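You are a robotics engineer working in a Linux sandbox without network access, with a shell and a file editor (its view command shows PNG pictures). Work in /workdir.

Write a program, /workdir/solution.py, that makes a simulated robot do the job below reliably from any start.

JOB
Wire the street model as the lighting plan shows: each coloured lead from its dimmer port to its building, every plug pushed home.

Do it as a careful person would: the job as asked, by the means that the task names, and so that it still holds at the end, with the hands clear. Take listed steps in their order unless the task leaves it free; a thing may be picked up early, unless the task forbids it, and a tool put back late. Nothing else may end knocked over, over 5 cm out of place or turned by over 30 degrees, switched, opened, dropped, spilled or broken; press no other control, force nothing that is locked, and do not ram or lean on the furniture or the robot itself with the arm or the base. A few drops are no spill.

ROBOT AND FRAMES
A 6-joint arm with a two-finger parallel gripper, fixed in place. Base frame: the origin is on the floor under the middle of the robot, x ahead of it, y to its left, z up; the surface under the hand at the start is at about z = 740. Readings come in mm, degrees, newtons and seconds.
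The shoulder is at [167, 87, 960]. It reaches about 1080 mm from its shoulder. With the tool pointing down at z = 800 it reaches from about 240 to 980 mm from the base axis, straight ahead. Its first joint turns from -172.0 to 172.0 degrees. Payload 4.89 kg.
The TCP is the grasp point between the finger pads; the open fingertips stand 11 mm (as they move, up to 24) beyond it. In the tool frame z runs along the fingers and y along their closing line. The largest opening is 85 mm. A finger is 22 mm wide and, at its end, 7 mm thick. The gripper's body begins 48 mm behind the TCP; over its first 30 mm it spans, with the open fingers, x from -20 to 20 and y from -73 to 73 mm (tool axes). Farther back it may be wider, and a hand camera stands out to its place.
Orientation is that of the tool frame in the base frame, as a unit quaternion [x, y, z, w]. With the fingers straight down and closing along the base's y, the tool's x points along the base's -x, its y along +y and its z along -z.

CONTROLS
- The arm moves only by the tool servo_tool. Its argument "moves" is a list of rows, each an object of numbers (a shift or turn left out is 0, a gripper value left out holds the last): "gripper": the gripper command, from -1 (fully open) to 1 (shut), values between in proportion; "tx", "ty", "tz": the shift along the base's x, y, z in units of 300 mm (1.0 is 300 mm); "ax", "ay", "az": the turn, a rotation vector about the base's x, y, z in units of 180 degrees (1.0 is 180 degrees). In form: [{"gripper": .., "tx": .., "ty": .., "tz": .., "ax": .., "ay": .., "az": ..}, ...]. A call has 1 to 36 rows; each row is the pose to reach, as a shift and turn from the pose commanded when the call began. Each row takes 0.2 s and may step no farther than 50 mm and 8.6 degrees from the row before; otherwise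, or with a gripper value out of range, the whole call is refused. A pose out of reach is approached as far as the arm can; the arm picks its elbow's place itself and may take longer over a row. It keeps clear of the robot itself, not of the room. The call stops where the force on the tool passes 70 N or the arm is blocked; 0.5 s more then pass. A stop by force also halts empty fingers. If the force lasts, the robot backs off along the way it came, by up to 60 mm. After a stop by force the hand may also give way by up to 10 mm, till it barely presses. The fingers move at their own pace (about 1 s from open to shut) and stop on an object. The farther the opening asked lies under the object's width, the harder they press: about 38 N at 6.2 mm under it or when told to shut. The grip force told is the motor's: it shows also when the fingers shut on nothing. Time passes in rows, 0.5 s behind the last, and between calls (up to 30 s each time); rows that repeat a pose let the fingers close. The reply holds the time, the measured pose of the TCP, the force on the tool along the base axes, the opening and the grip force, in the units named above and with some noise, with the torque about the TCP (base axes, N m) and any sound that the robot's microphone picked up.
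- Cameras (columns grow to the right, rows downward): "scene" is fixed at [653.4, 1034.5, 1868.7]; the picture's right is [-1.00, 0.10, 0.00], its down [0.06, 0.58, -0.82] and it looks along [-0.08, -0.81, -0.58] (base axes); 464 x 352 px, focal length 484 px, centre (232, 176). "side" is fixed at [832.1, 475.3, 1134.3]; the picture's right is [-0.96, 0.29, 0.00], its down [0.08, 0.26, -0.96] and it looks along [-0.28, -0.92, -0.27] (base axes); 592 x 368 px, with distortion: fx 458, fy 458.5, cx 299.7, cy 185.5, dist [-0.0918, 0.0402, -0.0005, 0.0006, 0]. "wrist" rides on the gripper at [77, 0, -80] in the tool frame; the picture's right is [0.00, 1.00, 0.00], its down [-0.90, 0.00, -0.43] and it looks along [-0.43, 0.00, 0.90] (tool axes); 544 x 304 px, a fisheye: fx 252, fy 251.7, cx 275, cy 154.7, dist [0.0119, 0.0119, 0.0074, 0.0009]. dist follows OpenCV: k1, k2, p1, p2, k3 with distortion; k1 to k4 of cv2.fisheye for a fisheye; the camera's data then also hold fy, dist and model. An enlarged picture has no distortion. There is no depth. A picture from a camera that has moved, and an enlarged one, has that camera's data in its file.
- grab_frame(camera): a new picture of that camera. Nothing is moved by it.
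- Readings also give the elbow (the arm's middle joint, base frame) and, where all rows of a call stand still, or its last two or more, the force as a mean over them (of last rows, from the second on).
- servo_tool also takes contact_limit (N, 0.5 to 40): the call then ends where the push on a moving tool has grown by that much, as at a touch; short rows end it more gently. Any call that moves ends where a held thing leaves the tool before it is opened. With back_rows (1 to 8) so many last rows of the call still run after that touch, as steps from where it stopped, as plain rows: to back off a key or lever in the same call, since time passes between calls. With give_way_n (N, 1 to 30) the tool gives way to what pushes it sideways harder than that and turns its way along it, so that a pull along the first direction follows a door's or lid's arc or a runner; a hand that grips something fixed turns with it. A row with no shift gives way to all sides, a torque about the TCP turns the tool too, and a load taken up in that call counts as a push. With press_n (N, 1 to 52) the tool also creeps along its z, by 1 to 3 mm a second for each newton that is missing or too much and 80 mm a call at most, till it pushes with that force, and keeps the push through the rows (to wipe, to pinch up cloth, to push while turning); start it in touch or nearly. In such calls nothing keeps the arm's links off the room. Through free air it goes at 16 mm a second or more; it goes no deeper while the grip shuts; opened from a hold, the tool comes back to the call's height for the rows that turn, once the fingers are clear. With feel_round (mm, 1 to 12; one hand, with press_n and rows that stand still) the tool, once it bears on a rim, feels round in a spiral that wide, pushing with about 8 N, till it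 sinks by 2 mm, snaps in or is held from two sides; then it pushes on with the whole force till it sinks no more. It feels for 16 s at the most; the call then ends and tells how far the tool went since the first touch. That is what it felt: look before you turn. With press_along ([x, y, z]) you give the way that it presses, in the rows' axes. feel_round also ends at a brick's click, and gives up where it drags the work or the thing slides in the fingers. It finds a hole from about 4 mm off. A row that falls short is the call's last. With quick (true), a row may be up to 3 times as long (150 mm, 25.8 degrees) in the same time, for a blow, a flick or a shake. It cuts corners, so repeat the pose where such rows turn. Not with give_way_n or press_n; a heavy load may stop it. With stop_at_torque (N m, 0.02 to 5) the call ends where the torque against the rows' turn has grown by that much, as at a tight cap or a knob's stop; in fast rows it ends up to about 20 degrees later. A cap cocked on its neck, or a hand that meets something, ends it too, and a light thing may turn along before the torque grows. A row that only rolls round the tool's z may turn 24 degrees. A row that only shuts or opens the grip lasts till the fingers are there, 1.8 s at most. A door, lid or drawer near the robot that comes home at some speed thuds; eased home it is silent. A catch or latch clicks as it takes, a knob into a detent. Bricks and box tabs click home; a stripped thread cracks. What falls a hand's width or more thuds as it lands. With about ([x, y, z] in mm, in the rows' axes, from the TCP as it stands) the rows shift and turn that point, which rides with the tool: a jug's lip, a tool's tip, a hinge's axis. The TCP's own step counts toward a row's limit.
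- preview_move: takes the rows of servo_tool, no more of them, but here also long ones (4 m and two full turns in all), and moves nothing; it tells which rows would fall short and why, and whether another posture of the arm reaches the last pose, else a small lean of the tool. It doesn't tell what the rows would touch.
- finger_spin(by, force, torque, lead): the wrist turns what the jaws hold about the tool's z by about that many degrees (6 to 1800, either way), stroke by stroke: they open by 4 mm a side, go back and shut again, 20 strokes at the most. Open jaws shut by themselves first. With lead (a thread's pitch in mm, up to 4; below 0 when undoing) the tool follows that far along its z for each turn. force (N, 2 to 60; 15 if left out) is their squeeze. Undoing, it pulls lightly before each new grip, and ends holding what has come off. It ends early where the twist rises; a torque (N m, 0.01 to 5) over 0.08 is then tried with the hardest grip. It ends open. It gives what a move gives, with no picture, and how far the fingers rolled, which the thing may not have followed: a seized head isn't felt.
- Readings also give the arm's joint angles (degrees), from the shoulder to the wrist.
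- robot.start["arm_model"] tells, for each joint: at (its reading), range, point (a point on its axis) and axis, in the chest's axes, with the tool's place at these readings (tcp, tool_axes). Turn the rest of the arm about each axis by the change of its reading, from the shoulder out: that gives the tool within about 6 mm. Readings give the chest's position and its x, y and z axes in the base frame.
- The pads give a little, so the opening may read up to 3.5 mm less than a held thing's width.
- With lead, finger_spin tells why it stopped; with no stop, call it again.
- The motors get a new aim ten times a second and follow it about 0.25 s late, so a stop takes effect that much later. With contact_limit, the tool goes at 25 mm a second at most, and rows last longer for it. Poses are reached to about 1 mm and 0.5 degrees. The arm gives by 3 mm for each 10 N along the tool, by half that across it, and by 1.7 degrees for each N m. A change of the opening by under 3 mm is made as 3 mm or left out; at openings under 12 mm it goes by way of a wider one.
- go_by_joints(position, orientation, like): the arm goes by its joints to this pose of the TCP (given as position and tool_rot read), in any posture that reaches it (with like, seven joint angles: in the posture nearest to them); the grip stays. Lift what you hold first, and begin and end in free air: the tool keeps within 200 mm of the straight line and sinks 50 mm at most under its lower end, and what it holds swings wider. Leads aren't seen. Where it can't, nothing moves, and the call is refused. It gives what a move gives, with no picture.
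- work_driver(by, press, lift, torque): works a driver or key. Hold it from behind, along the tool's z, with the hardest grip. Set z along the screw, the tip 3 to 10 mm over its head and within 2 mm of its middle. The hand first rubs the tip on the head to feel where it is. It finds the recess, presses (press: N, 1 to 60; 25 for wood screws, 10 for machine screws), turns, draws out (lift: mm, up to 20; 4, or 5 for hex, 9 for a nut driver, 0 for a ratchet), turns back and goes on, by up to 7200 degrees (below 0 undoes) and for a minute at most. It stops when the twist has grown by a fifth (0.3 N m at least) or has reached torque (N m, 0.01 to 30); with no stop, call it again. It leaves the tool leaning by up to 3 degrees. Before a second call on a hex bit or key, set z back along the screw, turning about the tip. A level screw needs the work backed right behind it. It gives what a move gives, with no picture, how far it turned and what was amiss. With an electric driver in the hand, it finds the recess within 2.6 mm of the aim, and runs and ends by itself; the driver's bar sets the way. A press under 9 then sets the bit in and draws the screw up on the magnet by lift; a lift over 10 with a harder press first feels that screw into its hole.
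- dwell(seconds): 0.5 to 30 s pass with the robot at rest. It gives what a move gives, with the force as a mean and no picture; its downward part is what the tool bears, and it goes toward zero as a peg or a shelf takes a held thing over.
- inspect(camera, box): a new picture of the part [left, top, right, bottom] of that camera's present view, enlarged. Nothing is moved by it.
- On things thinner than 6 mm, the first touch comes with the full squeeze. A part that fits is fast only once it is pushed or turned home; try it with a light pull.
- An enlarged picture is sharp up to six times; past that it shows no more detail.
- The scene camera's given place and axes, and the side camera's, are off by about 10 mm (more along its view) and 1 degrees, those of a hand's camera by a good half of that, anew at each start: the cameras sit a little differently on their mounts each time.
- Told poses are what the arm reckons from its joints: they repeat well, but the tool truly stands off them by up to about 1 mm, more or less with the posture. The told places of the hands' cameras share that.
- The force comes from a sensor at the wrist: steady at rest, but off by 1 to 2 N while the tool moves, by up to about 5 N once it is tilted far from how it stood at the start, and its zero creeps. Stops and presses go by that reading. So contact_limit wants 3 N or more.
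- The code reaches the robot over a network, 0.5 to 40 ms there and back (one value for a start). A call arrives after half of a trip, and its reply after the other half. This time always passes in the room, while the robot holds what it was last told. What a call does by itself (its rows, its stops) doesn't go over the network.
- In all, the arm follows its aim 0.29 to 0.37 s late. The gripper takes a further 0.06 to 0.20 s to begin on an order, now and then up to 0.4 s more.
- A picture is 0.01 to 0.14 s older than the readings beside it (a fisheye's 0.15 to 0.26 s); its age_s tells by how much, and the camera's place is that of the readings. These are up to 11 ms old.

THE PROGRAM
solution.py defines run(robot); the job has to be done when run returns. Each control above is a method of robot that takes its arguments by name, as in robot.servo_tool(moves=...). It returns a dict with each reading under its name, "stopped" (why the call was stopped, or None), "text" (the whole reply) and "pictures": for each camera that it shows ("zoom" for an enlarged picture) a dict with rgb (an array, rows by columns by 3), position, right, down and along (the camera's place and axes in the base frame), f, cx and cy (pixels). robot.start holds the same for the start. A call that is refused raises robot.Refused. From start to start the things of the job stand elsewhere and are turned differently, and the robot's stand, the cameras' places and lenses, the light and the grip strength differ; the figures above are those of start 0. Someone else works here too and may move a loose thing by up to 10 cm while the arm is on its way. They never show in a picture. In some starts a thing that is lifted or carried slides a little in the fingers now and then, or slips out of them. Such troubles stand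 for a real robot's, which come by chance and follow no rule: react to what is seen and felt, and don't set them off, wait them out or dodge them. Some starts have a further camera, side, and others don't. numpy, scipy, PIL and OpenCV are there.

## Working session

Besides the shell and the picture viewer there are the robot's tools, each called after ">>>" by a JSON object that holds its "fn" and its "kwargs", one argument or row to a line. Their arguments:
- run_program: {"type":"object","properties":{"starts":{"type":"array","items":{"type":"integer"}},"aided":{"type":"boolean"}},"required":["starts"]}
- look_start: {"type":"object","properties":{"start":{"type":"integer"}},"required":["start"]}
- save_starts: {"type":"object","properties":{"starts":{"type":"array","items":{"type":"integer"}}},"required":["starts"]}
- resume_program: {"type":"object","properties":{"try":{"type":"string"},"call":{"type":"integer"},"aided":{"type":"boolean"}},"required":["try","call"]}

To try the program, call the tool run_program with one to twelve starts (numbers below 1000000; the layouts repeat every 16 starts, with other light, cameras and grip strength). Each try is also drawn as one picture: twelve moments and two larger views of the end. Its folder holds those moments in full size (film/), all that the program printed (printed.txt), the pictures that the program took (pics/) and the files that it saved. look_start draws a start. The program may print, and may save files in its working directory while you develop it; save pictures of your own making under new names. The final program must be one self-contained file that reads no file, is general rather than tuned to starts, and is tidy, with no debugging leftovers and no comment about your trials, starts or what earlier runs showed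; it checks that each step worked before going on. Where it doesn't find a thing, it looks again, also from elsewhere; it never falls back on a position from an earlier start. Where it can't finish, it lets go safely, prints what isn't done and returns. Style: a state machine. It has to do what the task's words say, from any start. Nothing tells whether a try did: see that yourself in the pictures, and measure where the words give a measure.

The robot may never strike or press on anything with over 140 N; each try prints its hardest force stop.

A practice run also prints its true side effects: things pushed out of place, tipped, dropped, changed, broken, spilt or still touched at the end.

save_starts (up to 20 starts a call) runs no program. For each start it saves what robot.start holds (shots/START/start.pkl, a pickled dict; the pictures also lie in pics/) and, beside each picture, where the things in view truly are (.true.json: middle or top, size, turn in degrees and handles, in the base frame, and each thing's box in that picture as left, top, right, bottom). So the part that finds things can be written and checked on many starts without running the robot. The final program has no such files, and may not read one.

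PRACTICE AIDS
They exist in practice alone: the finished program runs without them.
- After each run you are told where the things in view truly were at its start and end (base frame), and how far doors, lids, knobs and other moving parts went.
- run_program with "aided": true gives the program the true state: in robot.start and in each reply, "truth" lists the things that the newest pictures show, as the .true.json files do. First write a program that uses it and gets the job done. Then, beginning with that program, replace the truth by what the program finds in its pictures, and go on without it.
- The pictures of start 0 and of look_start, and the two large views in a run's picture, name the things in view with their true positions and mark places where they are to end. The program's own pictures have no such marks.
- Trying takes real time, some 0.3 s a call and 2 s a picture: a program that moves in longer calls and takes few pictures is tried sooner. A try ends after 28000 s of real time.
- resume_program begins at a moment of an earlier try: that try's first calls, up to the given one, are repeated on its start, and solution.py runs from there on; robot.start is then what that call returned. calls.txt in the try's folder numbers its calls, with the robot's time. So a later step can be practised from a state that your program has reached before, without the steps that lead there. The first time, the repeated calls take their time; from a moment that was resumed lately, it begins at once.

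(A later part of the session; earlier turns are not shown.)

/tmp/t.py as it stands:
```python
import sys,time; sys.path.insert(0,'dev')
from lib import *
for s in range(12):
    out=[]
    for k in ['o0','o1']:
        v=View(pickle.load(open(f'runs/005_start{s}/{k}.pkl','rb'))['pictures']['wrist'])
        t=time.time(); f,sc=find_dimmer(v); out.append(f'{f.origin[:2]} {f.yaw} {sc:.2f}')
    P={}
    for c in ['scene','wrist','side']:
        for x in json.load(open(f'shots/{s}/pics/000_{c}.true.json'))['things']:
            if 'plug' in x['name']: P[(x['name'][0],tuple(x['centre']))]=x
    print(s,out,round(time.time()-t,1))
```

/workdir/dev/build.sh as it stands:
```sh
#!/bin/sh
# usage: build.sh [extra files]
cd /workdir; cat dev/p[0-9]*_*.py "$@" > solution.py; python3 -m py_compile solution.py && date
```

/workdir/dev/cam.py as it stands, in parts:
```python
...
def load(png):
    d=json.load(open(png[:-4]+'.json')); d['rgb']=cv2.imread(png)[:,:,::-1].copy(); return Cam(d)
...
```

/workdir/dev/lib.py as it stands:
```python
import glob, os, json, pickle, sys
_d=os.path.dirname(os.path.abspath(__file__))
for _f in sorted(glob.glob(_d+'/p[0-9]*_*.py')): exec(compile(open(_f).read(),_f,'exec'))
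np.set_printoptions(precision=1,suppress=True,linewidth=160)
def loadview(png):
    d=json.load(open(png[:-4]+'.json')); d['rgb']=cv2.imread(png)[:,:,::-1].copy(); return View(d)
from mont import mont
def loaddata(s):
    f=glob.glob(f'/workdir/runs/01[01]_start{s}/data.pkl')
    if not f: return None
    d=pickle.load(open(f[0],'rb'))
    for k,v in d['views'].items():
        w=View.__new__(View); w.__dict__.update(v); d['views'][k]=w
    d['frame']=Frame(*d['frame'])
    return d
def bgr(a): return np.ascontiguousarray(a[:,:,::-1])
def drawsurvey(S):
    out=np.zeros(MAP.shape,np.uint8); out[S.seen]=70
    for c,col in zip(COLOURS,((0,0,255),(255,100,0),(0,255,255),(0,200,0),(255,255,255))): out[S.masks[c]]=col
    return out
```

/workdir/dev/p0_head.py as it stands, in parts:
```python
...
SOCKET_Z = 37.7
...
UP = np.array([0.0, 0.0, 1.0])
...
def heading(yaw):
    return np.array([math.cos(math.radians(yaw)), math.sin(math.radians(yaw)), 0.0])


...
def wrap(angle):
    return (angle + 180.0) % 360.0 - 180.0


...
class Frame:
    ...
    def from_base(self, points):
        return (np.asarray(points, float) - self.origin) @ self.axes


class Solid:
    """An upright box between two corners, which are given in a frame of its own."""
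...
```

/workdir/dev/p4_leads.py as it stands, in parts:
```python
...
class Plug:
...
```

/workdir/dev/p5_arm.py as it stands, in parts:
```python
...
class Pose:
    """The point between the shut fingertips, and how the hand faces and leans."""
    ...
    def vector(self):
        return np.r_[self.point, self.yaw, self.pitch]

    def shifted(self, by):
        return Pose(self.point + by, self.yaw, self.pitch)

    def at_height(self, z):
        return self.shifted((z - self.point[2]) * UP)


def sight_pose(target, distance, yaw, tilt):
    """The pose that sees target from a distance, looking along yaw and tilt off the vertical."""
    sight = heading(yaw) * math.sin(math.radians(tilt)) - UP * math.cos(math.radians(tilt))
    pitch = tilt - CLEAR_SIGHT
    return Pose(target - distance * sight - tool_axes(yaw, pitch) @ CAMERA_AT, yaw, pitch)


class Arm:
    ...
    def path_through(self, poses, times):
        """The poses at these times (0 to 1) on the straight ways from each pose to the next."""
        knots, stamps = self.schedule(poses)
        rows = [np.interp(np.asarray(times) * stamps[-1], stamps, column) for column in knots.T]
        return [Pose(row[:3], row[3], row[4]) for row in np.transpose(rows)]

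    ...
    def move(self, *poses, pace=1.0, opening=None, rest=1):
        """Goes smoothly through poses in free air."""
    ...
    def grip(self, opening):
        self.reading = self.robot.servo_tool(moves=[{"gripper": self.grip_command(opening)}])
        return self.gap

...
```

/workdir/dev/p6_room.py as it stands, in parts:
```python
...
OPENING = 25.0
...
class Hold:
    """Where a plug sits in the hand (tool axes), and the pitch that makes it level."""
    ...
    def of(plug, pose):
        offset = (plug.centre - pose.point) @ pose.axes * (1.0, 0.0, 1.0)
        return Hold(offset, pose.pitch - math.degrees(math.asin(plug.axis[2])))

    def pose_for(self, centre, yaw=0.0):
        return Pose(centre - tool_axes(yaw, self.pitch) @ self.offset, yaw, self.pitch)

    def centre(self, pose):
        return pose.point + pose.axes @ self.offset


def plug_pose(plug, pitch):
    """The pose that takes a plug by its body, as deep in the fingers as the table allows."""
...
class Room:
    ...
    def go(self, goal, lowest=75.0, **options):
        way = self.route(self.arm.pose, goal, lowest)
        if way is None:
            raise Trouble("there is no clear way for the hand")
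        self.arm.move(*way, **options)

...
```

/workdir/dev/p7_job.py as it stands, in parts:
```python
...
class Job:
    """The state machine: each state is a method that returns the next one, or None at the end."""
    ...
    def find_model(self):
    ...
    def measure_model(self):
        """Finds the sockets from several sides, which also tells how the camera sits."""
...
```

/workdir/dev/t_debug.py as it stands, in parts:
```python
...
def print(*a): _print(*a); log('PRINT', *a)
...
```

>>> {"fn": "run_program", "kwargs": {
  "starts": [0,5,6],
  "aided": true
}}

```text
start 0: the program ran to its end; ended at 651 s after 401 calls; force stops 2, the hardest at 84 N; side effects: none; picture: runs/015_start0/film.png
truly, at the start (base frame, mm): red model lead middle [199.0, -564.0, 743.0]; red plug middle [282.0, -662.0, 747.0], turned -149.0 degrees; red plug middle [245.0, -685.0, 747.0], turned -149.0 degrees; blue model lead middle [748.0, -223.0, 744.0]; blue plug middle [803.0, -291.0, 747.0], turned -105.0 degrees; blue plug middle [791.0, -334.0, 747.0], turned -105.0 degrees; yellow model lead middle [328.0, -574.0, 743.0]; yellow plug middle [404.0, -681.0, 747.0], turned -158.0 degrees; yellow plug middle [363.0, -697.0, 747.0], turned -158.0 degrees; green model lead middle [804.0, -213.0, 743.0]; green plug middle [911.0, -285.0, 747.0], turned -134.0 degrees; green plug middle [881.0, -317.0, 747.0], turned -134.0 degrees; white model lead middle [64.0, -735.0, 743.0]; white plug middle [189.0, -768.0, 747.0], turned -115.0 degrees; white plug middle [170.0, -808.0, 747.0], turned -115.0 degrees
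truly, at the end (base frame, mm): red model lead middle [443.0, -215.0, 670.0]; red plug middle [528.0, -326.0, 778.0], turned -136.0 degrees; red plug middle [428.0, -201.0, 455.0], turned 87.0 degrees; blue model lead middle [751.0, -223.0, 744.0]; blue plug middle [803.0, -292.0, 747.0], turned -105.0 degrees; blue plug middle [802.0, -328.0, 747.0], turned -94.0 degrees; yellow model lead middle [506.0, -241.0, 768.0]; yellow plug middle [649.0, -206.0, 778.0], turned -135.0 degrees; yellow plug middle [477.0, -378.0, 778.0], turned -135.0 degrees; green model lead middle [804.0, -213.0, 743.0]; green plug middle [911.0, -285.0, 747.0], turned -134.0 degrees; green plug middle [881.0, -317.0, 747.0], turned -134.0 degrees; white model lead middle [277.0, -393.0, 682.0]; white plug middle [425.0, -428.0, 778.0], turned -134.0 degrees; white plug middle [248.0, -392.0, 474.0], turned 148.0 degrees; lighting plan middle [718.0, -621.0, 872.0], turned -143.0 degrees
shift: the red cord can't be pinched where it was seen
shift: the red cord can't be pinched where it was seen
shift: the arm was stopped: stopped in row 14: the force on the tool passed its limit at 84 N (the readings are from after the stop); the commanded pose is now the measured one
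shift: the red cord can't be pinched where it was seen
shift: the red cord can't be pinched where it was seen
shift: the arm was stopped: stopped in row 17: the force on the tool passed its limit at 79 N (the readings are from after the stop); the commanded pose is now the measured one
shift: the fingertips didn't find the table beside the cord
shift: the fingertips didn't find the table beside the cord
shift: the fingertips didn't find the table beside the cord
shift: the fingertips didn't find the table beside the cord
shift: the green cord can't be pinched where it was seen
shift: the green cord can't be pinched where it was seen
shift: the blue cord can't be pinched where it was seen
shift: the blue cord can't be pinched where it was seen
shift: the blue cord can't be pinched where it was seen
shift: the blue cord isn't between the fingers
shift: the green cord can't be pinched where it was seen
shift: the green cord can't be pinched where it was seen
shift: the blue cord can't be pinched where it was seen
shift: the green cord can't be pinched where it was seen
not done: 1 of the red lead's plugs aren't in
not done: 2 of the blue lead's plugs aren't in
not done: 2 of the green lead's plugs aren't in
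not done: 1 of the white lead's plugs aren't in
filled 4 {'red': 10, 'white': 10, 'green': 10, 'blue': 10} cpu 33

start 5: the program ran to its end; ended at 640 s after 404 calls; force stops 2, the hardest at 81 N; side effects: none; picture: runs/015_start5/film.png
truly, at the start (base frame, mm): red model lead middle [318.0, -732.0, 743.0]; red plug middle [426.0, -802.0, 747.0], turned -132.0 degrees; red plug middle [397.0, -834.0, 747.0], turned -132.0 degrees; blue model lead middle [691.0, -181.0, 743.0]; blue plug middle [800.0, -238.0, 747.0], turned -116.0 degrees; blue plug middle [781.0, -278.0, 747.0], turned -116.0 degrees; yellow model lead middle [326.0, -560.0, 743.0]; yellow plug middle [424.0, -647.0, 747.0], turned -148.0 degrees; yellow plug middle [387.0, -670.0, 747.0], turned -148.0 degrees; green model lead middle [812.0, -177.0, 743.0]; green plug middle [891.0, -275.0, 747.0], turned -143.0 degrees; white model lead middle [158.0, -736.0, 743.0]; white plug middle [279.0, -781.0, 747.0], turned -120.0 degrees; white plug middle [257.0, -819.0, 747.0], turned -120.0 degrees
truly, at the end (base frame, mm): red model lead middle [318.0, -732.0, 743.0]; red plug middle [426.0, -802.0, 747.0], turned -132.0 degrees; red plug middle [397.0, -834.0, 747.0], turned -132.0 degrees; blue model lead middle [691.0, -181.0, 743.0]; blue plug middle [800.0, -238.0, 747.0], turned -116.0 degrees; yellow model lead middle [326.0, -560.0, 743.0]; yellow plug middle [424.0, -647.0, 747.0], turned -148.0 degrees; yellow plug middle [387.0, -670.0, 747.0], turned -148.0 degrees; green model lead middle [336.0, -319.0, 671.0]; green plug middle [450.0, -403.0, 778.0], turned -133.0 degrees; white model lead middle [276.0, -393.0, 682.0]; white plug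 middle [425.0, -428.0, 778.0], turned -134.0 degrees; white plug middle [248.0, -394.0, 474.0], turned 152.0 degrees; lighting plan middle [710.0, -678.0, 872.0], turned -151.0 degrees
shift: the arm was stopped: stopped in row 17: the force on the tool passed its limit at 81 N (the readings are from after the stop); the commanded pose is now the measured one
shift: the fingertips didn't find the table beside the cord
shift: the fingertips didn't find the table beside the cord
shift: the fingertips didn't find the table beside the cord
shift: the fingertips didn't find the table beside the cord
shift: the fingertips didn't find the table beside the cord
shift: the yellow cord can't be pinched where it was seen
shift: the fingertips didn't find the table beside the cord
shift: the fingertips didn't find the table beside the cord
shift: the yellow cord can't be pinched where it was seen
shift: there is no clear way for the hand
shift: there is no clear way for the hand
shift: there is no clear way for the hand
shift: there is no clear way for the hand
shift: there is no clear way for the hand
shift: the fingertips didn't find the table beside the cord
shift: the fingertips didn't find the table beside the cord
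shift: the fingertips didn't find the table beside the cord
shift: the fingertips didn't find the table beside the cord
shift: the fingertips didn't find the table beside the cord
shift: the arm was stopped: stopped in row 16: the force on the tool passed its limit at 79 N (the readings are from after the stop); the commanded pose is now the measured one
shift: the green cord can't be pinched where it was seen
shift: the green cord can't be pinched where it was seen
shift: the green cord can't be pinched where it was seen
shift: the green cord can't be pinched where it was seen
not done: 2 of the red lead's plugs aren't in
not done: 2 of the blue lead's plugs aren't in
not done: 2 of the yellow lead's plugs aren't in
not done: 1 of the green lead's plugs aren't in
not done: 1 of the white lead's plugs aren't in
filled 2 {'white': 10, 'yellow': 10, 'red': 10, 'blue': 10, 'green': 10} cpu 35

start 6: the program ran to its end; ended at 941 s after 584 calls; force stops 2, the hardest at 79 N; side effects: street red lead a on the floor; street red lead b on the floor; picture: runs/015_start6/film.png
truly, at the start (base frame, mm): red model lead middle [248.0, -620.0, 743.0]; red plug middle [328.0, -721.0, 747.0], turned -151.0 degrees; red plug middle [290.0, -742.0, 747.0], turned -151.0 degrees; blue model lead middle [786.0, -253.0, 743.0]; blue plug middle [903.0, -306.0, 747.0], turned -123.0 degrees; blue plug middle [879.0, -343.0, 747.0], turned -123.0 degrees; yellow model lead middle [355.0, -676.0, 743.0]; yellow plug middle [462.0, -738.0, 747.0], turned -119.0 degrees; yellow plug middle [441.0, -777.0, 747.0], turned -119.0 degrees; green model lead middle [814.0, -120.0, 743.0]; green plug middle [940.0, -148.0, 747.0], turned -112.0 degrees; green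 plug middle [924.0, -189.0, 747.0], turned -112.0 degrees; white model lead middle [306.0, -796.0, 743.0]; white plug middle [379.0, -902.0, 747.0], turned -155.0 degrees; white plug middle [339.0, -920.0, 747.0], turned -155.0 degrees; lighting plan middle [782.0, -639.0, 872.0], turned -129.0 degrees
truly, at the end (base frame, mm): red model lead middle [364.0, -180.0, 11.0]; red plug middle [436.0, -305.0, 7.0], turned 171.0 degrees; red plug middle [398.0, -228.0, 7.0], turned -118.0 degrees; blue model lead middle [786.0, -253.0, 743.0]; blue plug middle [903.0, -306.0, 747.0], turned -122.0 degrees; blue plug middle [879.0, -343.0, 747.0], turned -123.0 degrees; yellow model lead middle [620.0, -170.0, 662.0]; yellow plug middle [606.0, -152.0, 448.0], turned -27.0 degrees; yellow plug middle [720.0, -277.0, 778.0], turned -135.0 degrees; green model lead middle [406.0, -391.0, 670.0]; green plug middle [392.0, -375.0, 456.0], turned 7.0 degrees; green plug middle [521.0, -474.0, 777.0], turned -134.0 degrees; white model lead middle [347.0, -463.0, 682.0]; white plug middle [496.0, -499.0, 778.0], turned -134.0 degrees; white plug middle [319.0, -462.0, 474.0], turned 157.0 degrees; lighting plan middle [782.0, -639.0, 872.0], turned -129.0 degrees
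shift: the blue cord isn't between the fingers
pick: the white plug can't be taken where it was seen
no way to take the red lead
shift: the blue cord isn't between the fingers
shift: the blue cord isn't between the fingers
shift: the blue cord isn't between the fingers
shift: the blue cord isn't between the fingers
shift: the arm was stopped: stopped in row 18: the force on the tool passed its limit at 79 N (the readings are from after the stop); the commanded pose is now the measured one
shift: the green cord can't be pinched where it was seen
shift: the green cord can't be pinched where it was seen
shift: the green cord can't be pinched where it was seen
shift: the green cord can't be pinched where it was seen
shift: the white cord can't be pinched where it was seen
shift: the arm was stopped: stopped in row 15: the force on the tool passed its limit at 77 N (the readings are from after the stop); the commanded pose is now the measured one
shift: the fingertips didn't find the table beside the cord
shift: the fingertips didn't find the table beside the cord
shift: the fingertips didn't find the table beside the cord
the yellow plug isn't home
shift: the yellow cord can't be pinched where it was seen
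shift: the yellow cord can't be pinched where it was seen
shift: the fingertips didn't find the table beside the cord
shift: the fingertips didn't find the table beside the cord
not done: 1 of the red lead's plugs aren't in
not done: 2 of the blue lead's plugs aren't in
not done: 1 of the yellow lead's plugs aren't in
not done: 1 of the green lead's plugs aren't in
not done: 1 of the white lead's plugs aren't in
filled 4 {'yellow': 10, 'blue': 10, 'red': 12, 'white': 11, 'green': 10} cpu 50
```

```bash
cd /workdir; head -70 runs/015_start0/log.txt | cut -c1-330
```

```text
find_model #0 t=0 None None at [ 419. -230.  262.    0.    0.] gap 85.3
  model 56 [ 486.6 -388.5  740.4] -45.027022653957715 [ 1.8 -2.9 -6.7 -0.1  0.   0. ] 0.16997402216938562
read_plan #18 t=34 None None at [  -9. -160.  146.   30.   14.] gap 85.3
choose #20 t=38 None None at [  4.   0. 421.  -0.  40.] gap 85.3
  survey d1 4 {'red': [([51.0, -339.0], -16), ([40.0, -382.0], -16)], 'yellow': [([151.0, -266.0], -24), ([133.0, -307.0], -24)], 'white': [([75.0, -521.0], 20), ([60.0, -480.0], 20)]}
pick #25 t=42 red 3 at [ -15. -400.  417.    0.   -1.] gap 24.9
  survey d2 2 {'red': [([40.0, -384.0], -16), ([53.0, -341.0], -16)], 'yellow': [([125.0, -304.0], -24)]}
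  fit (array([  48.9, -338.8,    6.8]), -14.3, 0.6) truth [([49.0, -338.0, 7.0], -14, 90), ([39.0, -380.0, 7.0], -14, 90)]
    #33 {'contact_limit': 6.0} [  45.8 -338.1    1.5] F [ 0.8 -0.4  0.1] gap 24.9 []
  inhand d3 [-3.8 -0.  -5. ] 4.9 centre [  49.1 -339.2   80.7] truth [([50.0, -339.0, 81.0], -14, 90), ([38.0, -383.0, 7.0], -14, 90)]
tow #36 t=62 red 3 at [  46. -338.   75.  -14.    6.] gap 13.9
  towed [  40. -382.    7.] -> [ -85. -280.    0.] hand [-270.9 -128.3  320. ]
carry #37 t=68 red 3 at [-271. -128.  320.    0.    5.] gap 13.9
  inhand d4 [-3.8 -0.  -5. ] 4.9 centre [-36.8  71.6  38.1] truth [([-37.0, 71.0, 38.0], 0, 89), ([-163.0, 39.0, -316.0], -148, 9)]
plug_in #40 t=76 red 3 at [-40.  72.  32.  -0.   5.] gap 13.9
    #43 {'contact_limit': 24.0} [-17.4  72.7  33.2] F [-21.2   1.3   6.8] gap 13.9 ['heard: snap']
    eased [0.3 0.3 0. ] [-14.1  72.8  38.1]
  gaps {3: 0.0} [([-14.0, 73.0, 38.0], 0, 90), ([-191.0, 64.0, -294.0], -128, 2)]
choose #50 t=91 red 3 at [  1.  72. 210.   0. -11.] gap 25.2
  survey d5 1 {}
  survey d6 4 {}
  survey d7 4 {'red': []}
shift #62 t=103 red 1 at [-125.   20.  417.    0.   -1.] gap 25.2
  survey d8 2 {'red': []}
PRINT shift: the red cord can't be pinched where it was seen
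recover #66 t=110 red 1 at [-172.   88.  115.  -35.   20.] gap 25.2
choose #68 t=113 red 1 at [-172.   88.  120.  -35.   20.] gap 25.2
  survey d9 4 {'red': []}
shift #73 t=116 red 1 at [-125.   20.  417.    0.   -1.] gap 25.2
  survey d10 2 {'red': []}
PRINT shift: the red cord can't be pinched where it was seen
recover #77 t=124 red 1 at [-172.   84.  115.  -32.   20.] gap 25.2
choose #79 t=126 red 1 at [-172.   84.  120.  -32.   20.] gap 25.2
  survey d11 4 {'red': []}
shift #84 t=130 red 1 at [-125.   20.  417.    0.   -1.] gap 25.2
  survey d12 2 {'red': []}
    #90 {'contact_limit': 6.0} [-149.6   71.7    4.6] F [0.2 0.1 0.5] gap 25.2 []
    #91 {'contact_limit': 4.0} [-149.5   71.8    0. ] F [0.1 0.1 1.1] gap 25.2 ["stopped in row 11: the force on the tool changed by as much as was asked; the commanded pose now lies on the row's line, as far along as the tool got"]
    eased [-0.1  0.3  0.8] None
    #94 {} [-97.7 168.   79.2] F [ 14.5 -26.7 -14.9] gap 2.0 ['stops so far: 1, the hardest at 84 N', 'stopped in row 14: the force on the tool passed its limit at 84 N (the readings are from after the stop); the commanded pose is now the measured one']
PRINT shift: the arm was stopped: stopped in row 14: the force on the tool passed its limit at 84 N (the readings are from after the stop); the commanded pose is now the measured one
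recover #94 t=153 red 1 at [-98. 168.  79. -32.   2.] gap 2.0
    #95 {} [-95.9 160.9  76.5] F [0.2 0.1 0.7] gap 25.2 ['stops so far: 1, the hardest at 84 N']
    #96 {} [-100.   175.7  123.6] F [0.4 0.  0.3] gap 25.2 ['stops so far: 1, the hardest at 84 N']
choose #96 t=158 red 1 at [-98. 168. 120. -32.   2.] gap 25.2
    #97 {} [-127.    27.9  420.2] F [-0.   0.3  0.1] gap 25.2 ['stops so far: 1, the hardest at 84 N']
  survey d13 4 {'red': []}
shift #101 t=162 red 1 at [-125.   20.  417.    0.   -1.] gap 25.2
    #102 {} [-139.9   86.4   94.4] F [ 0.4 -0.4  0.6] gap 25.2 ['stops so far: 1, the hardest at 84 N']
    #104 {} [-166.2  112.9  118.7] F [ 0.8 -0.8  1.7] gap 25.2 ['stops so far: 1, the hardest at 84 N']
  survey d14 2 {'red': []}
PRINT shift: the red cord can't be pinched where it was seen
recover #105 t=170 red 1 at [-165.  105.  115.  -55.   20.] gap 25.2
    #106 {} [-166.2  112.9  118.7] F [ 1.1 -0.8  1.5] gap 25.2 ['stops so far: 1, the hardest at 84 N']
    #107 {} [-166.3  112.9  123.1] F [ 0.6 -0.8  1. ] gap 25.2 ['stops so far: 1, the hardest at 84 N']
choose #107 t=172 red 1 at [-165.  105.  120.  -55.   20.] gap 25.2
    #108 {} [-127.1   27.6  420.6] F [0.4 0.4 0.2] gap 25.2 ['stops so far: 1, the hardest at 84 N']
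  survey d15 4 {'red': []}
shift #112 t=176 red 1 at [-125.   20.  417.    0.   -1.] gap 25.2
    #113 {} [-140.8   88.3   94.3] F [ 0.8 -0.3  0.9] gap 25.2 ['stops so far: 1, the hardest at 84 N']
    #115 {} [-167.2  115.2  118.9] F [ 1.6 -0.7  1.5] gap 25.2 ['stops so far: 1, the hardest at 84 N']
  survey d16 2 {'red': []}
PRINT shift: the red cord can't be pinched where it was seen
recover #116 t=183 red 1 at [-165.  108.  115.  -56.   20.] gap 25.2
    #117 {} [-167.2  115.2  118.9] F [ 1.2 -0.8  1.5] gap 25.2 ['stops so far: 1, the hardest at 84 N']
    #118 {} [-167.5  115.3  123.7] F [ 1.3 -1.1  1.4] gap 25.2 ['stops so far: 1, the hardest at 84 N']
choose #118 t=186 red 1 at [-165.  108.  120.  -56.   20.] gap 25.2
    #119 {} [-127.6   27.8  420.3] F [-0.4 -0.4  0.1] gap 25.2 ['stops so far: 1, the hardest at 84 N']
  survey d17 4 {'blue': [], 'yellow': [([131.0, -306.0], -20)], 'green': []}
pick #123 t=189 yellow 5 at [-125.   20.  417.    0.   -1.] gap 25.2
```

View /workdir/runs/015_start0/film.png

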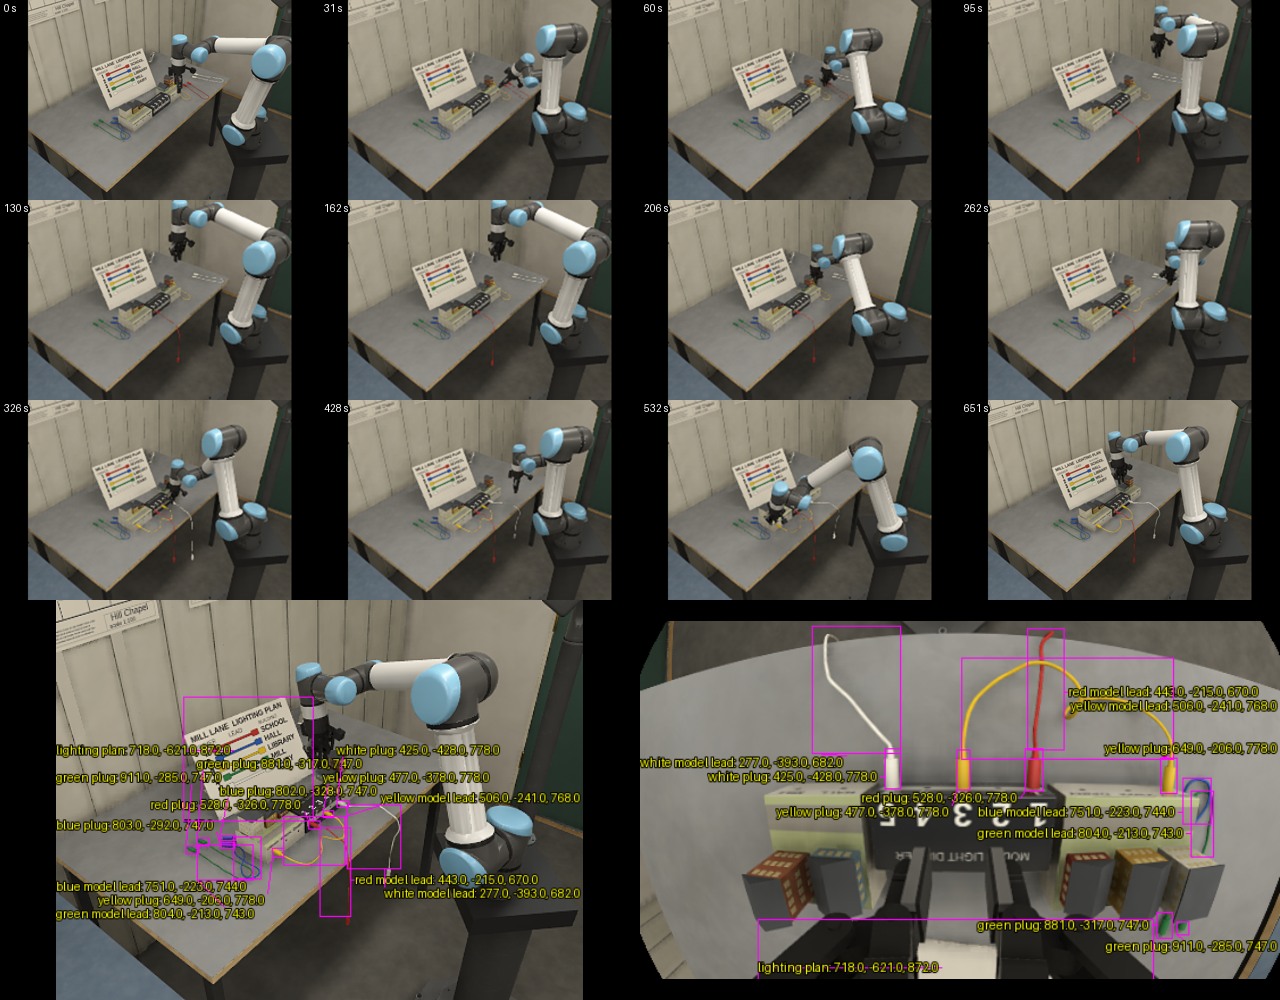

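```bash
cd /workdir; for s in 0 5 6; do echo == $s; grep -v "stops so far: ., the hardest at .. N'\]$" runs/015_start$s/log.txt | grep -E "towed|gaps|shifted|fit" | cut -c1-230; done; grep -v "stops so far: ., the hardest at .. N'\]$" runs/015_start6/log.txt | sed -n 4,50p | cut -c1-200
```

```text
== 0
  fit (array([  48.9, -338.8,    6.8]), -14.3, 0.6) truth [([49.0, -338.0, 7.0], -14, 90), ([39.0, -380.0, 7.0], -14, 90)]
  towed [  40. -382.    7.] -> [ -85. -280.    0.] hand [-270.9 -128.3  320. ]
  gaps {3: 0.0} [([-14.0, 73.0, 38.0], 0, 90), ([-191.0, 64.0, -294.0], -128, 2)]
  fit (array([ 130.3, -306.7,    6.4]), -23.5, -0.1) truth [([149.0, -265.0, 7.0], -23, 90), ([131.0, -305.0, 7.0], -23, 90)]
  towed [ 131. -306.    7.] -> [ -55. -300.    0.] hand [-229.3 -294.4  360. ]
  gaps {5: -0.25} [([-14.0, 1.0, 38.0], 0, 90)]
  fit (array([-141.3, -365.7,    6.4]), -103.5, -0.1) truth [([-140.0, -364.0, 7.0], -103, 90), ([-14.0, 1.0, 38.0], 0, 90)]
  gaps {0: 0.0} [([-14.0, 244.0, 38.0], 0, 90), ([-14.0, 1.0, 38.0], 0, 90)]
  fit (array([  58. , -478.6,    7.5]), 20.2, -0.4) truth [([58.0, -479.0, 7.0], 20, 90), ([73.0, -520.0, 7.0], 20, 90)]
  towed [  75. -521.    7.] -> [ -45. -400.    0.] hand [-259.  -184.2  260. ]
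  gaps {7: 0.0} [([-14.0, -72.0, 38.0], 0, 91), ([-182.0, -55.0, -294.0], -126, 8)]
  gaps {0: 0.0} [([227.0, 373.0, 7.0], 1, 90), ([228.0, 330.0, 7.0], 1, 90)]
  gaps {3: 1.0, 5: 0.0, 7: 1.0} [([227.0, 373.0, 7.0], 1, 90), ([228.0, 330.0, 7.0], 1, 90)]
== 5
  fit (array([ 130.7, -424.2,    7.9]), 14.8, -0.5) truth [([130.0, -426.0, 7.0], 15, 90), ([141.0, -468.0, 7.0], 15, 90)]
  towed [ 145. -468.    7.] -> [ -45. -370.    0.] hand [-200.  -290.1  360. ]
  gaps {7: 0.75} [([-16.0, -72.0, 37.0], 0, 91), ([-191.0, -78.0, -294.0], -127, 2)]
  fit (array([199.9, 322.3,   6.2]), -8.1, -0.3) truth [([205.0, 365.0, 7.0], -8, 90), ([198.0, 322.0, 7.0], -8, 90)]
  towed [210. 365.   7.] -> [-85. 220.   0.] hand [-357.8   85.9  260. ]
  gaps {6: 0.0} [([-179.0, -15.0, -291.0], 127, 1), ([-15.0, -36.0, 37.0], -1, 92)]
  gaps {6: 0.75, 7: 1.5} [([-178.0, -60.0, -283.0], 138, 5), ([-17.0, -37.0, 38.0], 2, 91)]
== 6
  fit (array([ 141.5, -307.9,    6.7]), 15.9, -0.1) truth [([130.0, -265.0, 7.0], 16, 90), ([142.0, -308.0, 7.0], 16, 90)]
  towed [ 133. -264.    7.] -> [ -85. -270.    0.] hand [-324.9 -276.6  320. ]
  gaps {5: 0.0} [([-223.0, -4.0, -291.0], 122, 15), ([-14.0, 0.0, 38.0], 0, 90)]
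  shifted [-148.     2.     0.     6.8    0. ] (80.0, 179.22577983507193) -> [-85.   0.   0.] hand [-190.     0.    40.     3.3    0. ]
  fit (array([-73.2, -10.5,   7.1]), 9.1, -0.7) truth [([-208.0, 7.0, -351.0], 122, 10), ([-73.0, -11.0, 7.0], 9, 90)]
  gaps {0: 0.0} [([-181.0, 254.0, -291.0], 108, 7), ([-14.0, 243.0, 38.0], 0, 90)]
  shifted [ -35.  -330.     0.   337.6    0. ] (215.0, -96.05419189411484) -> [ -85. -260.    0.] hand [-117.2  -22.2   40.    -3.6    0. ]
  fit None truth [([187.0, -440.0, 7.0], -21, 90), ([171.0, -481.0, 7.0], -20, 90)]
  fit (array([ -44.1, -251.3,    7.2]), -40.4, -0.9) truth [([-64.0, -26.0, 7.0], -15, 90), ([-43.0, -251.0, 7.0], -40, 90)]
  towed [ -44. -250.    7.] -> [ -85. -260.    0.] hand [-254.4 -301.3  360. ]
  gaps {3: 0.25} [([-175.0, 51.0, -291.0], 121, 22), ([-14.0, 72.0, 38.0], 0, 91)]
  shifted [-150.    73.     0.     2.4    0. ] (80.0, 154.0493572229623) -> [-85.  70.   0.] hand [-189.9   74.7   40.  -149.     0. ]
  fit (array([ 67.8, 449.8,   6.5]), 22.6, -0.1) truth [([51.0, 490.0, 7.0], 23, 90), ([69.0, 450.0, 7.0], 23, 90)]
  towed [ 53. 492.   7.] -> [-85. 190.   0.] hand [-211.3  -86.5  260. ]
  gaps {6: -0.25} [([-193.0, -56.0, -293.0], 126, 10), ([-15.0, -36.0, 38.0], 0, 90)]
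  fit (array([ 186.7, -440. ,    7.8]), -20.5, -1.8) truth [([187.0, -440.0, 7.0], -21, 90), ([171.0, -481.0, 7.0], -20, 90)]
  towed [ 175. -483.    7.] -> [ -45. -400.    0.] hand [-269.6 -315.3  320. ]
  gaps {7: 0.0} [([-15.0, -71.0, 38.0], 0, 91), ([-189.0, -106.0, -291.0], -118, 2)]
  gaps {0: 0.0} [([-15.0, -72.0, 38.0], 1, 89), ([-167.0, -171.0, -266.0], -68, 2)]
  gaps {3: None, 5: None, 6: 1.5, 7: 1.25} [([-15.0, -72.0, 38.0], 1, 89), ([-167.0, -171.0, -266.0], -68, 2)]
  gaps {0: 0.0} [([-183.0, 251.0, -292.0], 108, 8), ([-14.0, 243.0, 38.0], 0, 91)]
  gaps {3: None, 6: 1.25, 7: 1.25} [([-183.0, 251.0, -292.0], 108, 8), ([-14.0, 243.0, 38.0], 0, 91)]
choose #20 t=38 None None at [  4.   0. 421.   0.  40.] gap 85.2
  survey d1 4 {'red': [([24.0, -348.0], -16), ([12.0, -390.0], -16)], 'yellow': [([144.0, -307.0], 16), ([133.0, -264.0], 16)], 'white': [([190.0, -441.0], -20), ([175.0, -483.0], -20)]}
pick #25 t=42 yellow 5 at [ -15. -400.  417.   -0.   -1.] gap 24.8
  survey d2 2 {'yellow': [([145.0, -308.0], 16), ([133.0, -265.0], 16)]}
  fit (array([ 141.5, -307.9,    6.7]), 15.9, -0.1) truth [([130.0, -265.0, 7.0], 16, 90), ([142.0, -308.0, 7.0], 16, 90)]
    #33 {'contact_limit': 6.0} [ 138.6 -308.     2.4] F [-0.1 -0.3 -0.1] gap 24.8 []
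  inhand d3 [-3.2 -0.  -4.1] 4.9 centre [ 141.  -307.4   79.2] truth [([130.0, -264.0, 7.0], 16, 90), ([142.0, -307.0, 79.0], 16, 90)]
tow #36 t=62 yellow 5 at [ 139. -308.   75.   16.    5.] gap 13.9
  towed [ 133. -264.    7.] -> [ -85. -270.    0.] hand [-324.9 -276.6  320. ]
carry #37 t=70 yellow 5 at [-325. -277.  320.   -0.    5.] gap 13.9
  inhand d4 [-3.2 -0.  -4.1] 4.9 centre [-36.5   0.1  37.8] truth [([-283.0, -12.0, -300.0], 153, 23), ([-36.0, 0.0, 38.0], 0, 90)]
plug_in #40 t=78 yellow 5 at [-39.  -0.  33.   0.   5.] gap 13.9
    #43 {'contact_limit': 24.0} [-17.1   0.1  33.6] F [-20.4   1.9   3.6] gap 13.9 ['heard: snap']
    eased [ 0.1  0.1 -2.1] [-14.1   0.1  37.8]
  gaps {5: 0.0} [([-223.0, -4.0, -291.0], 122, 15), ([-14.0, 0.0, 38.0], 0, 90)]
choose #49 t=91 yellow 5 at [  1.   0. 210.   0. -11.] gap 25.2
  survey d5 1 {}
  survey d6 4 {}
  survey d7 4 {'yellow': []}
shift #61 t=103 yellow 0 at [-125.   20.  417.    0.   -1.] gap 25.2
  survey d8 2 {'yellow': []}
    #67 {'contact_limit': 6.0} [-147.    -0.2    5.9] F [-0.2 -0.1  0.5] gap 25.2 []
    #68 {'contact_limit': 4.0} [-147.1   -0.     0.5] F [ 0.   0.  -0.3] gap 25.2 ["stopped in row 13: the force on the tool changed by as much as was asked; the commanded pose now lies on the row's l
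    eased [-0.3  0.6 -0.4] None
    #72 {} [-189.4    0.    40.3] F [ 0.4 -0.1 -0.5] gap 2.4 ['heard: pop']
  shifted [-148.     2.     0.     6.8    0. ] (80.0, 179.22577983507193) -> [-85.   0.   0.] hand [-190.     0.    40.     3.3    0. ]
choose #73 t=129 yellow 0 at [-190.    0.   40.    3.    0.] gap 25.6
  survey d9 1 {'yellow': [([-72.0, -11.0], 8)]}
pick #75 t=133 yellow 0 at [-74.  -0. 301.   0.  -1.] gap 25.6
  survey d10 2 {'yellow': [([-69.0, -11.0], 8)]}
  fit (array([-73.2, -10.5,   7.1]), 9.1, -0.7) truth [([-208.0, 7.0, -351.0], 122, 10), ([-73.0, -11.0, 7.0], 9, 90)]
    #83 {'contact_limit': 6.0} [-75.7 -10.9   2.3] F [-0.4 -0.4  0. ] gap 25.6 []
  inhand d11 [-2.9  0.  -4.5] 4.9 centre [-73.2 -10.5  79.7] truth [([-172.0, -8.0, -326.0], 127, 8), ([-73.0, -10.0, 80.0], 9, 90)]
carry #86 t=151 yellow 0 at [-76. -11.  75.   9.   4.] gap 13.9
  inhand d12 [-2.9  0.  -4.5] 4.9 centre [-36.8 243.1  37.8] truth [([-184.0, 251.0, -315.0], 126, 9), ([-36.0, 243.0, 38.0], -1, 91)]
plug_in #90 t=160 yellow 0 at [-39. 243.  33.  -0.   5.] gap 13.9
    #93 {'contact_limit': 24.0} [-16.5 243.   33.2] F [-18.7  -1.    3.8] gap 13.9 ['heard: snap']
    eased [-0.6 -0.3 -0.1] [-14.1 243.   37.8]
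  gaps {0: 0.0} [([-181.0, 254.0, -291.0], 108, 7), ([-14.0, 243.0, 38.0], 0, 90)]
choose #100 t=175 yellow 0 at [  1. 243. 210.   0. -11.] gap 25.2
  survey d13 4 {'red': [], 'blue': []}
shift #105 t=179 blue 4 at [-125.   20.  417.    0.   -1.] gap 25.2
  survey d14 2 {'blue': [([150.0, 309.0], 12), ([141.0, 353.0], 12)], 'white': []}
    #111 {'contact_limit': 6.0} [107.4 344.9   5.7] F [0.1 0.1 0.4] gap 25.2 []
    #112 {'contact_limit': 4.0} [107.6 345.    0.3] F [0.1 0.4 0.2] gap 25.2 ["stopped in row 13: the force on the tool changed by as much as was asked; the commanded pose now lies on the row's line, 
    eased [-0.1  0.8  0.8] None
PRINT shift: the blue cord isn't between the fingers
```

```bash
cd /workdir; cat > dev/t_tow.py <<'E'


import pickle
np.set_printoptions(precision=0, suppress=True, linewidth=200)
def run(robot):
    job = Job(robot); arm = job.arm; room = job.room
    out = open('log.txt', 'w', buffering=1)
    job.find_model()
    FR = {}
    arm.move(sight_pose(np.array([0, 0, SOCKET_Z]), 220, 0, 50).at_height(400))
    job.measure_model()
    room.card = Solid((200, -300, 0), (450, 300, 270))
    def plugs(c, pic=True):
        r = robot.grab_frame(camera='wrist') if pic else arm.reading
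        return [Plug(arm.frame.from_base(t['centre']), heading(t['yaw'] + 90 - arm.frame.yaw)) for t in r['truth'] if t['name'] == c + ' plug']
    room.go(sight_pose(np.array([50, -400, 0]), 540, 0, 15), opening=OPENING)
    P = plugs('red')
    A = min(P, key=lambda p: p.centre[1]); A = Plug(A.centre * (1, 1, 0) + 7 * UP, A.axis)
    pose = plug_pose(A, 5)
    room.go(pose.shifted(20 * UP)); arm.move(pose, pace=0.3); arm.grip(0); hold = Hold.of(A, arm.measured)
    print('gap', arm.gap, file=out)
    def track(to, step=60):
        a = arm.pose
        n = max(1, int(np.linalg.norm(to.point - a.point) / step))
        for p in arm.path_through([a, to], (np.arange(n) + 1) / n):
            arm.move(p, pace=0.5, rest=0)
            r = robot.grab_frame(camera='scene')
            Q = [(arm.frame.from_base(t['centre']), wrap(t['yaw'] + 90 - arm.frame.yaw), t['tilt']) for t in r['truth'] if t['name'] == 'red plug']
            Q = [q for q in Q if np.linalg.norm(q[0] - p.point) > 20]
            L = [t['corners'] for t in r['truth'] if t['name'] == 'red model lead' and 'corners' in t]
            print(p.vector[:4], *[(q[0], round(q[1]), q[2], round(np.linalg.norm((q[0] - p.point)[:2]))) for q in Q], L and arm.frame.from_base(L[0])[:, 0].min().round(), file=out)
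    H = HEIGHT
    y = A.centre[1]
    track(arm.pose.at_height(H), 100)
    track(Pose(np.array([-110, y + 40, H]), 0, 5))
    track(Pose(np.array([-110, 72, min(H, 130)]), 0, 5))
    track(hold.pose_for(np.array([-35, 72, 38.])))
E
sed 's/H = HEIGHT/H = (100, 200, 290)[round(robot.start["position"][0]) % 3]; print("H", H, file=out)/' dev/t_tow.py > /tmp/t.py; dev/build.sh /tmp/t.py; python3 - <<'E'
import pickle
print({s:round(pickle.load(open(f'/workdir/shots/{s}/start.pkl','rb'))['position'][0])%3 for s in range(16)})
E
```

```text
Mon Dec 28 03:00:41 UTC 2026
{0: 2, 1: 1, 2: 0, 3: 1, 4: 2, 5: 0, 6: 1, 7: 1, 8: 2, 9: 0, 10: 2, 11: 0, 12: 0, 13: 2, 14: 2, 15: 0}
```

>>> {"fn": "run_program", "kwargs": {
  "starts": [0,1,2],
  "aided": true
}}

```text
start 0: the program ran to its end; ended at 76 s after 50 calls; force stops 0; side effects: street red lead b is still touched; picture: runs/016_start0/film.png
truly, at the start (base frame, mm): red model lead middle [199.0, -564.0, 743.0]; red plug middle [282.0, -662.0, 747.0], turned -149.0 degrees; red plug middle [245.0, -685.0, 747.0], turned -149.0 degrees; blue model lead middle [748.0, -223.0, 744.0]; blue plug middle [803.0, -291.0, 747.0], turned -105.0 degrees; blue plug middle [791.0, -334.0, 747.0], turned -105.0 degrees; yellow model lead middle [328.0, -574.0, 743.0]; yellow plug middle [404.0, -681.0, 747.0], turned -158.0 degrees; yellow plug middle [363.0, -697.0, 747.0], turned -158.0 degrees; green model lead middle [804.0, -213.0, 743.0]; green plug middle [911.0, -285.0, 747.0], turned -134.0 degrees; green plug middle [881.0, -317.0, 747.0], turned -134.0 degrees; white model lead middle [64.0, -735.0, 743.0]; white plug middle [189.0, -768.0, 747.0], turned -115.0 degrees; white plug middle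 [170.0, -808.0, 747.0], turned -115.0 degrees
truly, at the end (base frame, mm): red model lead middle [372.0, -279.0, 743.0]; red plug middle [292.0, -414.0, 747.0], turned 160.0 degrees; red plug middle [512.0, -312.0, 778.0], turned -135.0 degrees; blue model lead middle [748.0, -223.0, 744.0]; blue plug middle [803.0, -291.0, 747.0], turned -105.0 degrees; blue plug middle [791.0, -334.0, 747.0], turned -105.0 degrees; yellow model lead middle [328.0, -574.0, 743.0]; yellow plug middle [404.0, -681.0, 747.0], turned -158.0 degrees; yellow plug middle [363.0, -697.0, 747.0], turned -158.0 degrees; green model lead middle [804.0, -213.0, 743.0]; green plug middle [911.0, -285.0, 747.0], turned -134.0 degrees; green plug middle [881.0, -317.0, 747.0], turned -134.0 degrees; white model lead middle [64.0, -735.0, 743.0]; white plug middle [189.0, -768.0, 747.0], turned -115.0 degrees; white plug middle [170.0, -808.0, 747.0], turned -115.0 degrees; lighting plan middle [718.0, -621.0, 872.0], turned -143.0 degrees

start 1: the program crashed; ended at 51 s after 25 calls; force stops 0; side effects: street red lead b is still touched; picture: runs/016_start1/film.png
truly, at the start (base frame, mm): red model lead middle [387.0, -775.0, 746.0]; red plug middle [516.0, -775.0, 747.0], turned -104.0 degrees; red plug middle [506.0, -818.0, 747.0], turned -104.0 degrees; blue model lead middle [798.0, -137.0, 743.0]; blue plug middle [916.0, -188.0, 747.0], turned -124.0 degrees; blue plug middle [892.0, -225.0, 747.0], turned -124.0 degrees; yellow model lead middle [430.0, -451.0, 743.0]; yellow plug middle [480.0, -570.0, 747.0], turned -167.0 degrees; yellow plug middle [437.0, -580.0, 747.0], turned -167.0 degrees; green model lead middle [936.0, -76.0, 743.0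]; green plug middle [1049.0, -139.0, 747.0], turned -129.0 degrees; green plug middle [1021.0, -173.0, 747.0], turned -129.0 degrees; white model lead middle [303.0, -596.0, 743.0]; white plug middle [360.0, -712.0, 747.0], turned -164.0 degrees; white plug middle [318.0, -724.0, 747.0], turned -164.0 degrees
truly, at the end (base frame, mm): red model lead middle [394.0, -787.0, 781.0]; red plug middle [518.0, -771.0, 747.0], turned -104.0 degrees; red plug middle [505.0, -817.0, 866.0], turned -104.0 degrees; blue model lead middle [798.0, -137.0, 743.0]; blue plug middle [916.0, -188.0, 747.0], turned -124.0 degrees; blue plug middle [892.0, -225.0, 747.0], turned -124.0 degrees; yellow model lead middle [430.0, -451.0, 743.0]; yellow plug middle [480.0, -570.0, 747.0], turned -167.0 degrees; yellow plug middle [437.0, -580.0, 747.0], turned -167.0 degrees; green model lead middle [936.0, -76.0, 743.0]; green plug middle [1049.0, -139.0, 747.0], turned -129.0 degrees; green plug middle [1021.0, -173.0, 747.0], turned -129.0 degrees; white model lead middle [303.0, -596.0, 743.0]; white plug middle [360.0, -712.0, 747.0], turned -164.0 degrees; white plug middle [318.0, -724.0, 747.0], turned -164.0 degrees; torch middle [637.0, -1103.0, 762.0], turned -105.0 degrees
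Traceback (most recent call last):
  File "solution.py", line 1349, in run
    track(arm.pose.at_height(H), 100)
    ~~~~~^^^^^^^^^^^^^^^^^^^^^^^^^^^^
  File "solution.py", line 1341, in track
    arm.move(p, pace=0.5, rest=0)
    ~~~~~~~~^^^^^^^^^^^^^^^^^^^^^
  File "solution.py", line 710, in move
    raise Trouble(f"the arm was stopped: {stopped}")
<run_path>.Trouble: the arm was stopped: out of reach

start 2: the program ran to its end; ended at 72 s after 48 calls; force stops 0; side effects: street red lead b is still touched; picture: runs/016_start2/film.png
truly, at the start (base frame, mm): red model lead middle [307.0, -497.0, 743.0]; red plug middle [403.0, -584.0, 747.0], turned -142.0 degrees; red plug middle [368.0, -611.0, 747.0], turned -142.0 degrees; blue model lead middle [829.0, 4.0, 743.0]; blue plug middle [882.0, -114.0, 747.0], turned -166.0 degrees; blue plug middle [840.0, -125.0, 747.0], turned -165.0 degrees; yellow model lead middle [438.0, -508.0, 743.0]; yellow plug middle [554.0, -564.0, 747.0], turned -126.0 degrees; yellow plug middle [528.0, -600.0, 747.0], turned -126.0 degrees; green model lead middle [963.0, -61.0, 743.0]; green plug middle [1057.0, -150.0, 747.0], turned -143.0 degrees; green plug middle [1022.0, -176.0, 747.0], turned -143.0 degrees; white model lead middle [227.0, -607.0, 743.0]; white plug middle [346.0, -658.0, 747.0], turned -123.0 degrees; white plug middle [322.0, -695.0, 747.0], turned -123.0 degrees
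truly, at the end (base frame, mm): red model lead middle [454.0, -192.0, 753.0]; red plug middle [369.0, -346.0, 747.0], turned -20.0 degrees; red plug middle [620.0, -207.0, 778.0], turned -135.0 degrees; blue model lead middle [829.0, 4.0, 743.0]; blue plug middle [882.0, -114.0, 747.0], turned -166.0 degrees; blue plug middle [840.0, -125.0, 747.0], turned -165.0 degrees; yellow model lead middle [438.0, -508.0, 743.0]; yellow plug middle [554.0, -564.0, 747.0], turned -126.0 degrees; yellow plug middle [528.0, -600.0, 747.0], turned -126.0 degrees; green model lead middle [963.0, -61.0, 743.0]; green plug middle [1057.0, -150.0, 747.0], turned -143.0 degrees; green plug middle [1022.0, -176.0, 747.0], turned -143.0 degrees; white model lead middle [227.0, -607.0, 743.0]; white plug middle [346.0, -658.0, 747.0], turned -123.0 degrees; white plug middle [322.0, -695.0, 747.0], turned -123.0 degrees; lighting plan middle [902.0, -460.0, 872.0], turned -119.0 degrees
```

```bash
cd /workdir; for s in 0 1 2; do cat runs/016_start$s/log.txt; done
```

```text
gap 13.9
H 290
[  36. -380.  146.  -14.] (array([  51., -332.,    6.]), -13, 90, 50) -155.0
[  36. -380.  290.  -14.] (array([  53., -327.,    6.]), 175, 89, 56) -111.0
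[ -37. -360.  290.   -7.] (array([  53., -327.,    6.]), 176, 90, 96) -140.0
[-110. -341.  290.    0.] (array([ -53., -322.,    6.]), 179, 90, 60) -232.0
[-110. -282.  267.    0.] (array([ -52., -318.,    6.]), 165, 90, 69) -247.0
[-110. -223.  244.    0.] (array([ -51., -313.,    6.]), 148, 90, 108) -247.0
[-110. -164.  221.    0.] (array([ -50., -311.,    6.]), 137, 90, 159) -237.0
[-110. -105.  199.    0.] (array([ -60., -287.,    6.]), -59, 90, 189) -232.0
[-110.  -46.  176.    0.] (array([ -89., -214.,    6.]), -63, 90, 170) -246.0
[-110.   13.  153.    0.] (array([ -89., -214.,    6.]), -63, 90, 228) -241.0
[-110.   72.  130.    0.] (array([-109., -155.,    6.]), -66, 90, 227) -253.0
[-74.  72.  82.   0.] (array([-113., -154.,    6.]), -66, 90, 229) -243.0
[-38.  72.  33.   0.] (array([-120., -156.,    6.]), -65, 90, 242) -222.0
gap 13.9
H 200
gap 14.0
H 100
[  70. -392.  100.   -7.] (array([  79., -345.,    7.]), -7, 90, 47) -128.0
[  10. -379.  100.   -5.] (array([  57., -350.,    7.]), 0, 90, 55) -165.0
[ -50. -365.  100.   -2.] (array([  16., -353.,    7.]), -7, 90, 68) -205.0
[-110. -352.  100.    0.] (array([ -16., -348.,    7.]), -12, 90, 94) -238.0
[-110. -292.  100.    0.] (array([ -34., -343.,    7.]), -15, 90, 92) -247.0
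[-110. -231.  100.    0.] (array([ -33., -340.,    7.]), -15, 90, 133) -251.0
[-110. -170.  100.    0.] (array([ -35., -333.,    7.]), -21, 90, 179) -254.0
[-110. -110.  100.    0.] (array([ -56., -318.,    7.]), -39, 90, 215) -255.0
[-110.  -49.  100.    0.] (array([ -82., -285.,    7.]), -52, 90, 238) -257.0
[-110.   11.  100.    0.] (array([-103., -241.,    7.]), -61, 90, 253) -259.0
[-110.   72.  100.    0.] (array([-114., -205.,    7.]), 116, 90, 277) -190.0
[-37.  72.  33.   0.] (array([-114., -204.,    7.]), 115, 90, 286) -232.0
```

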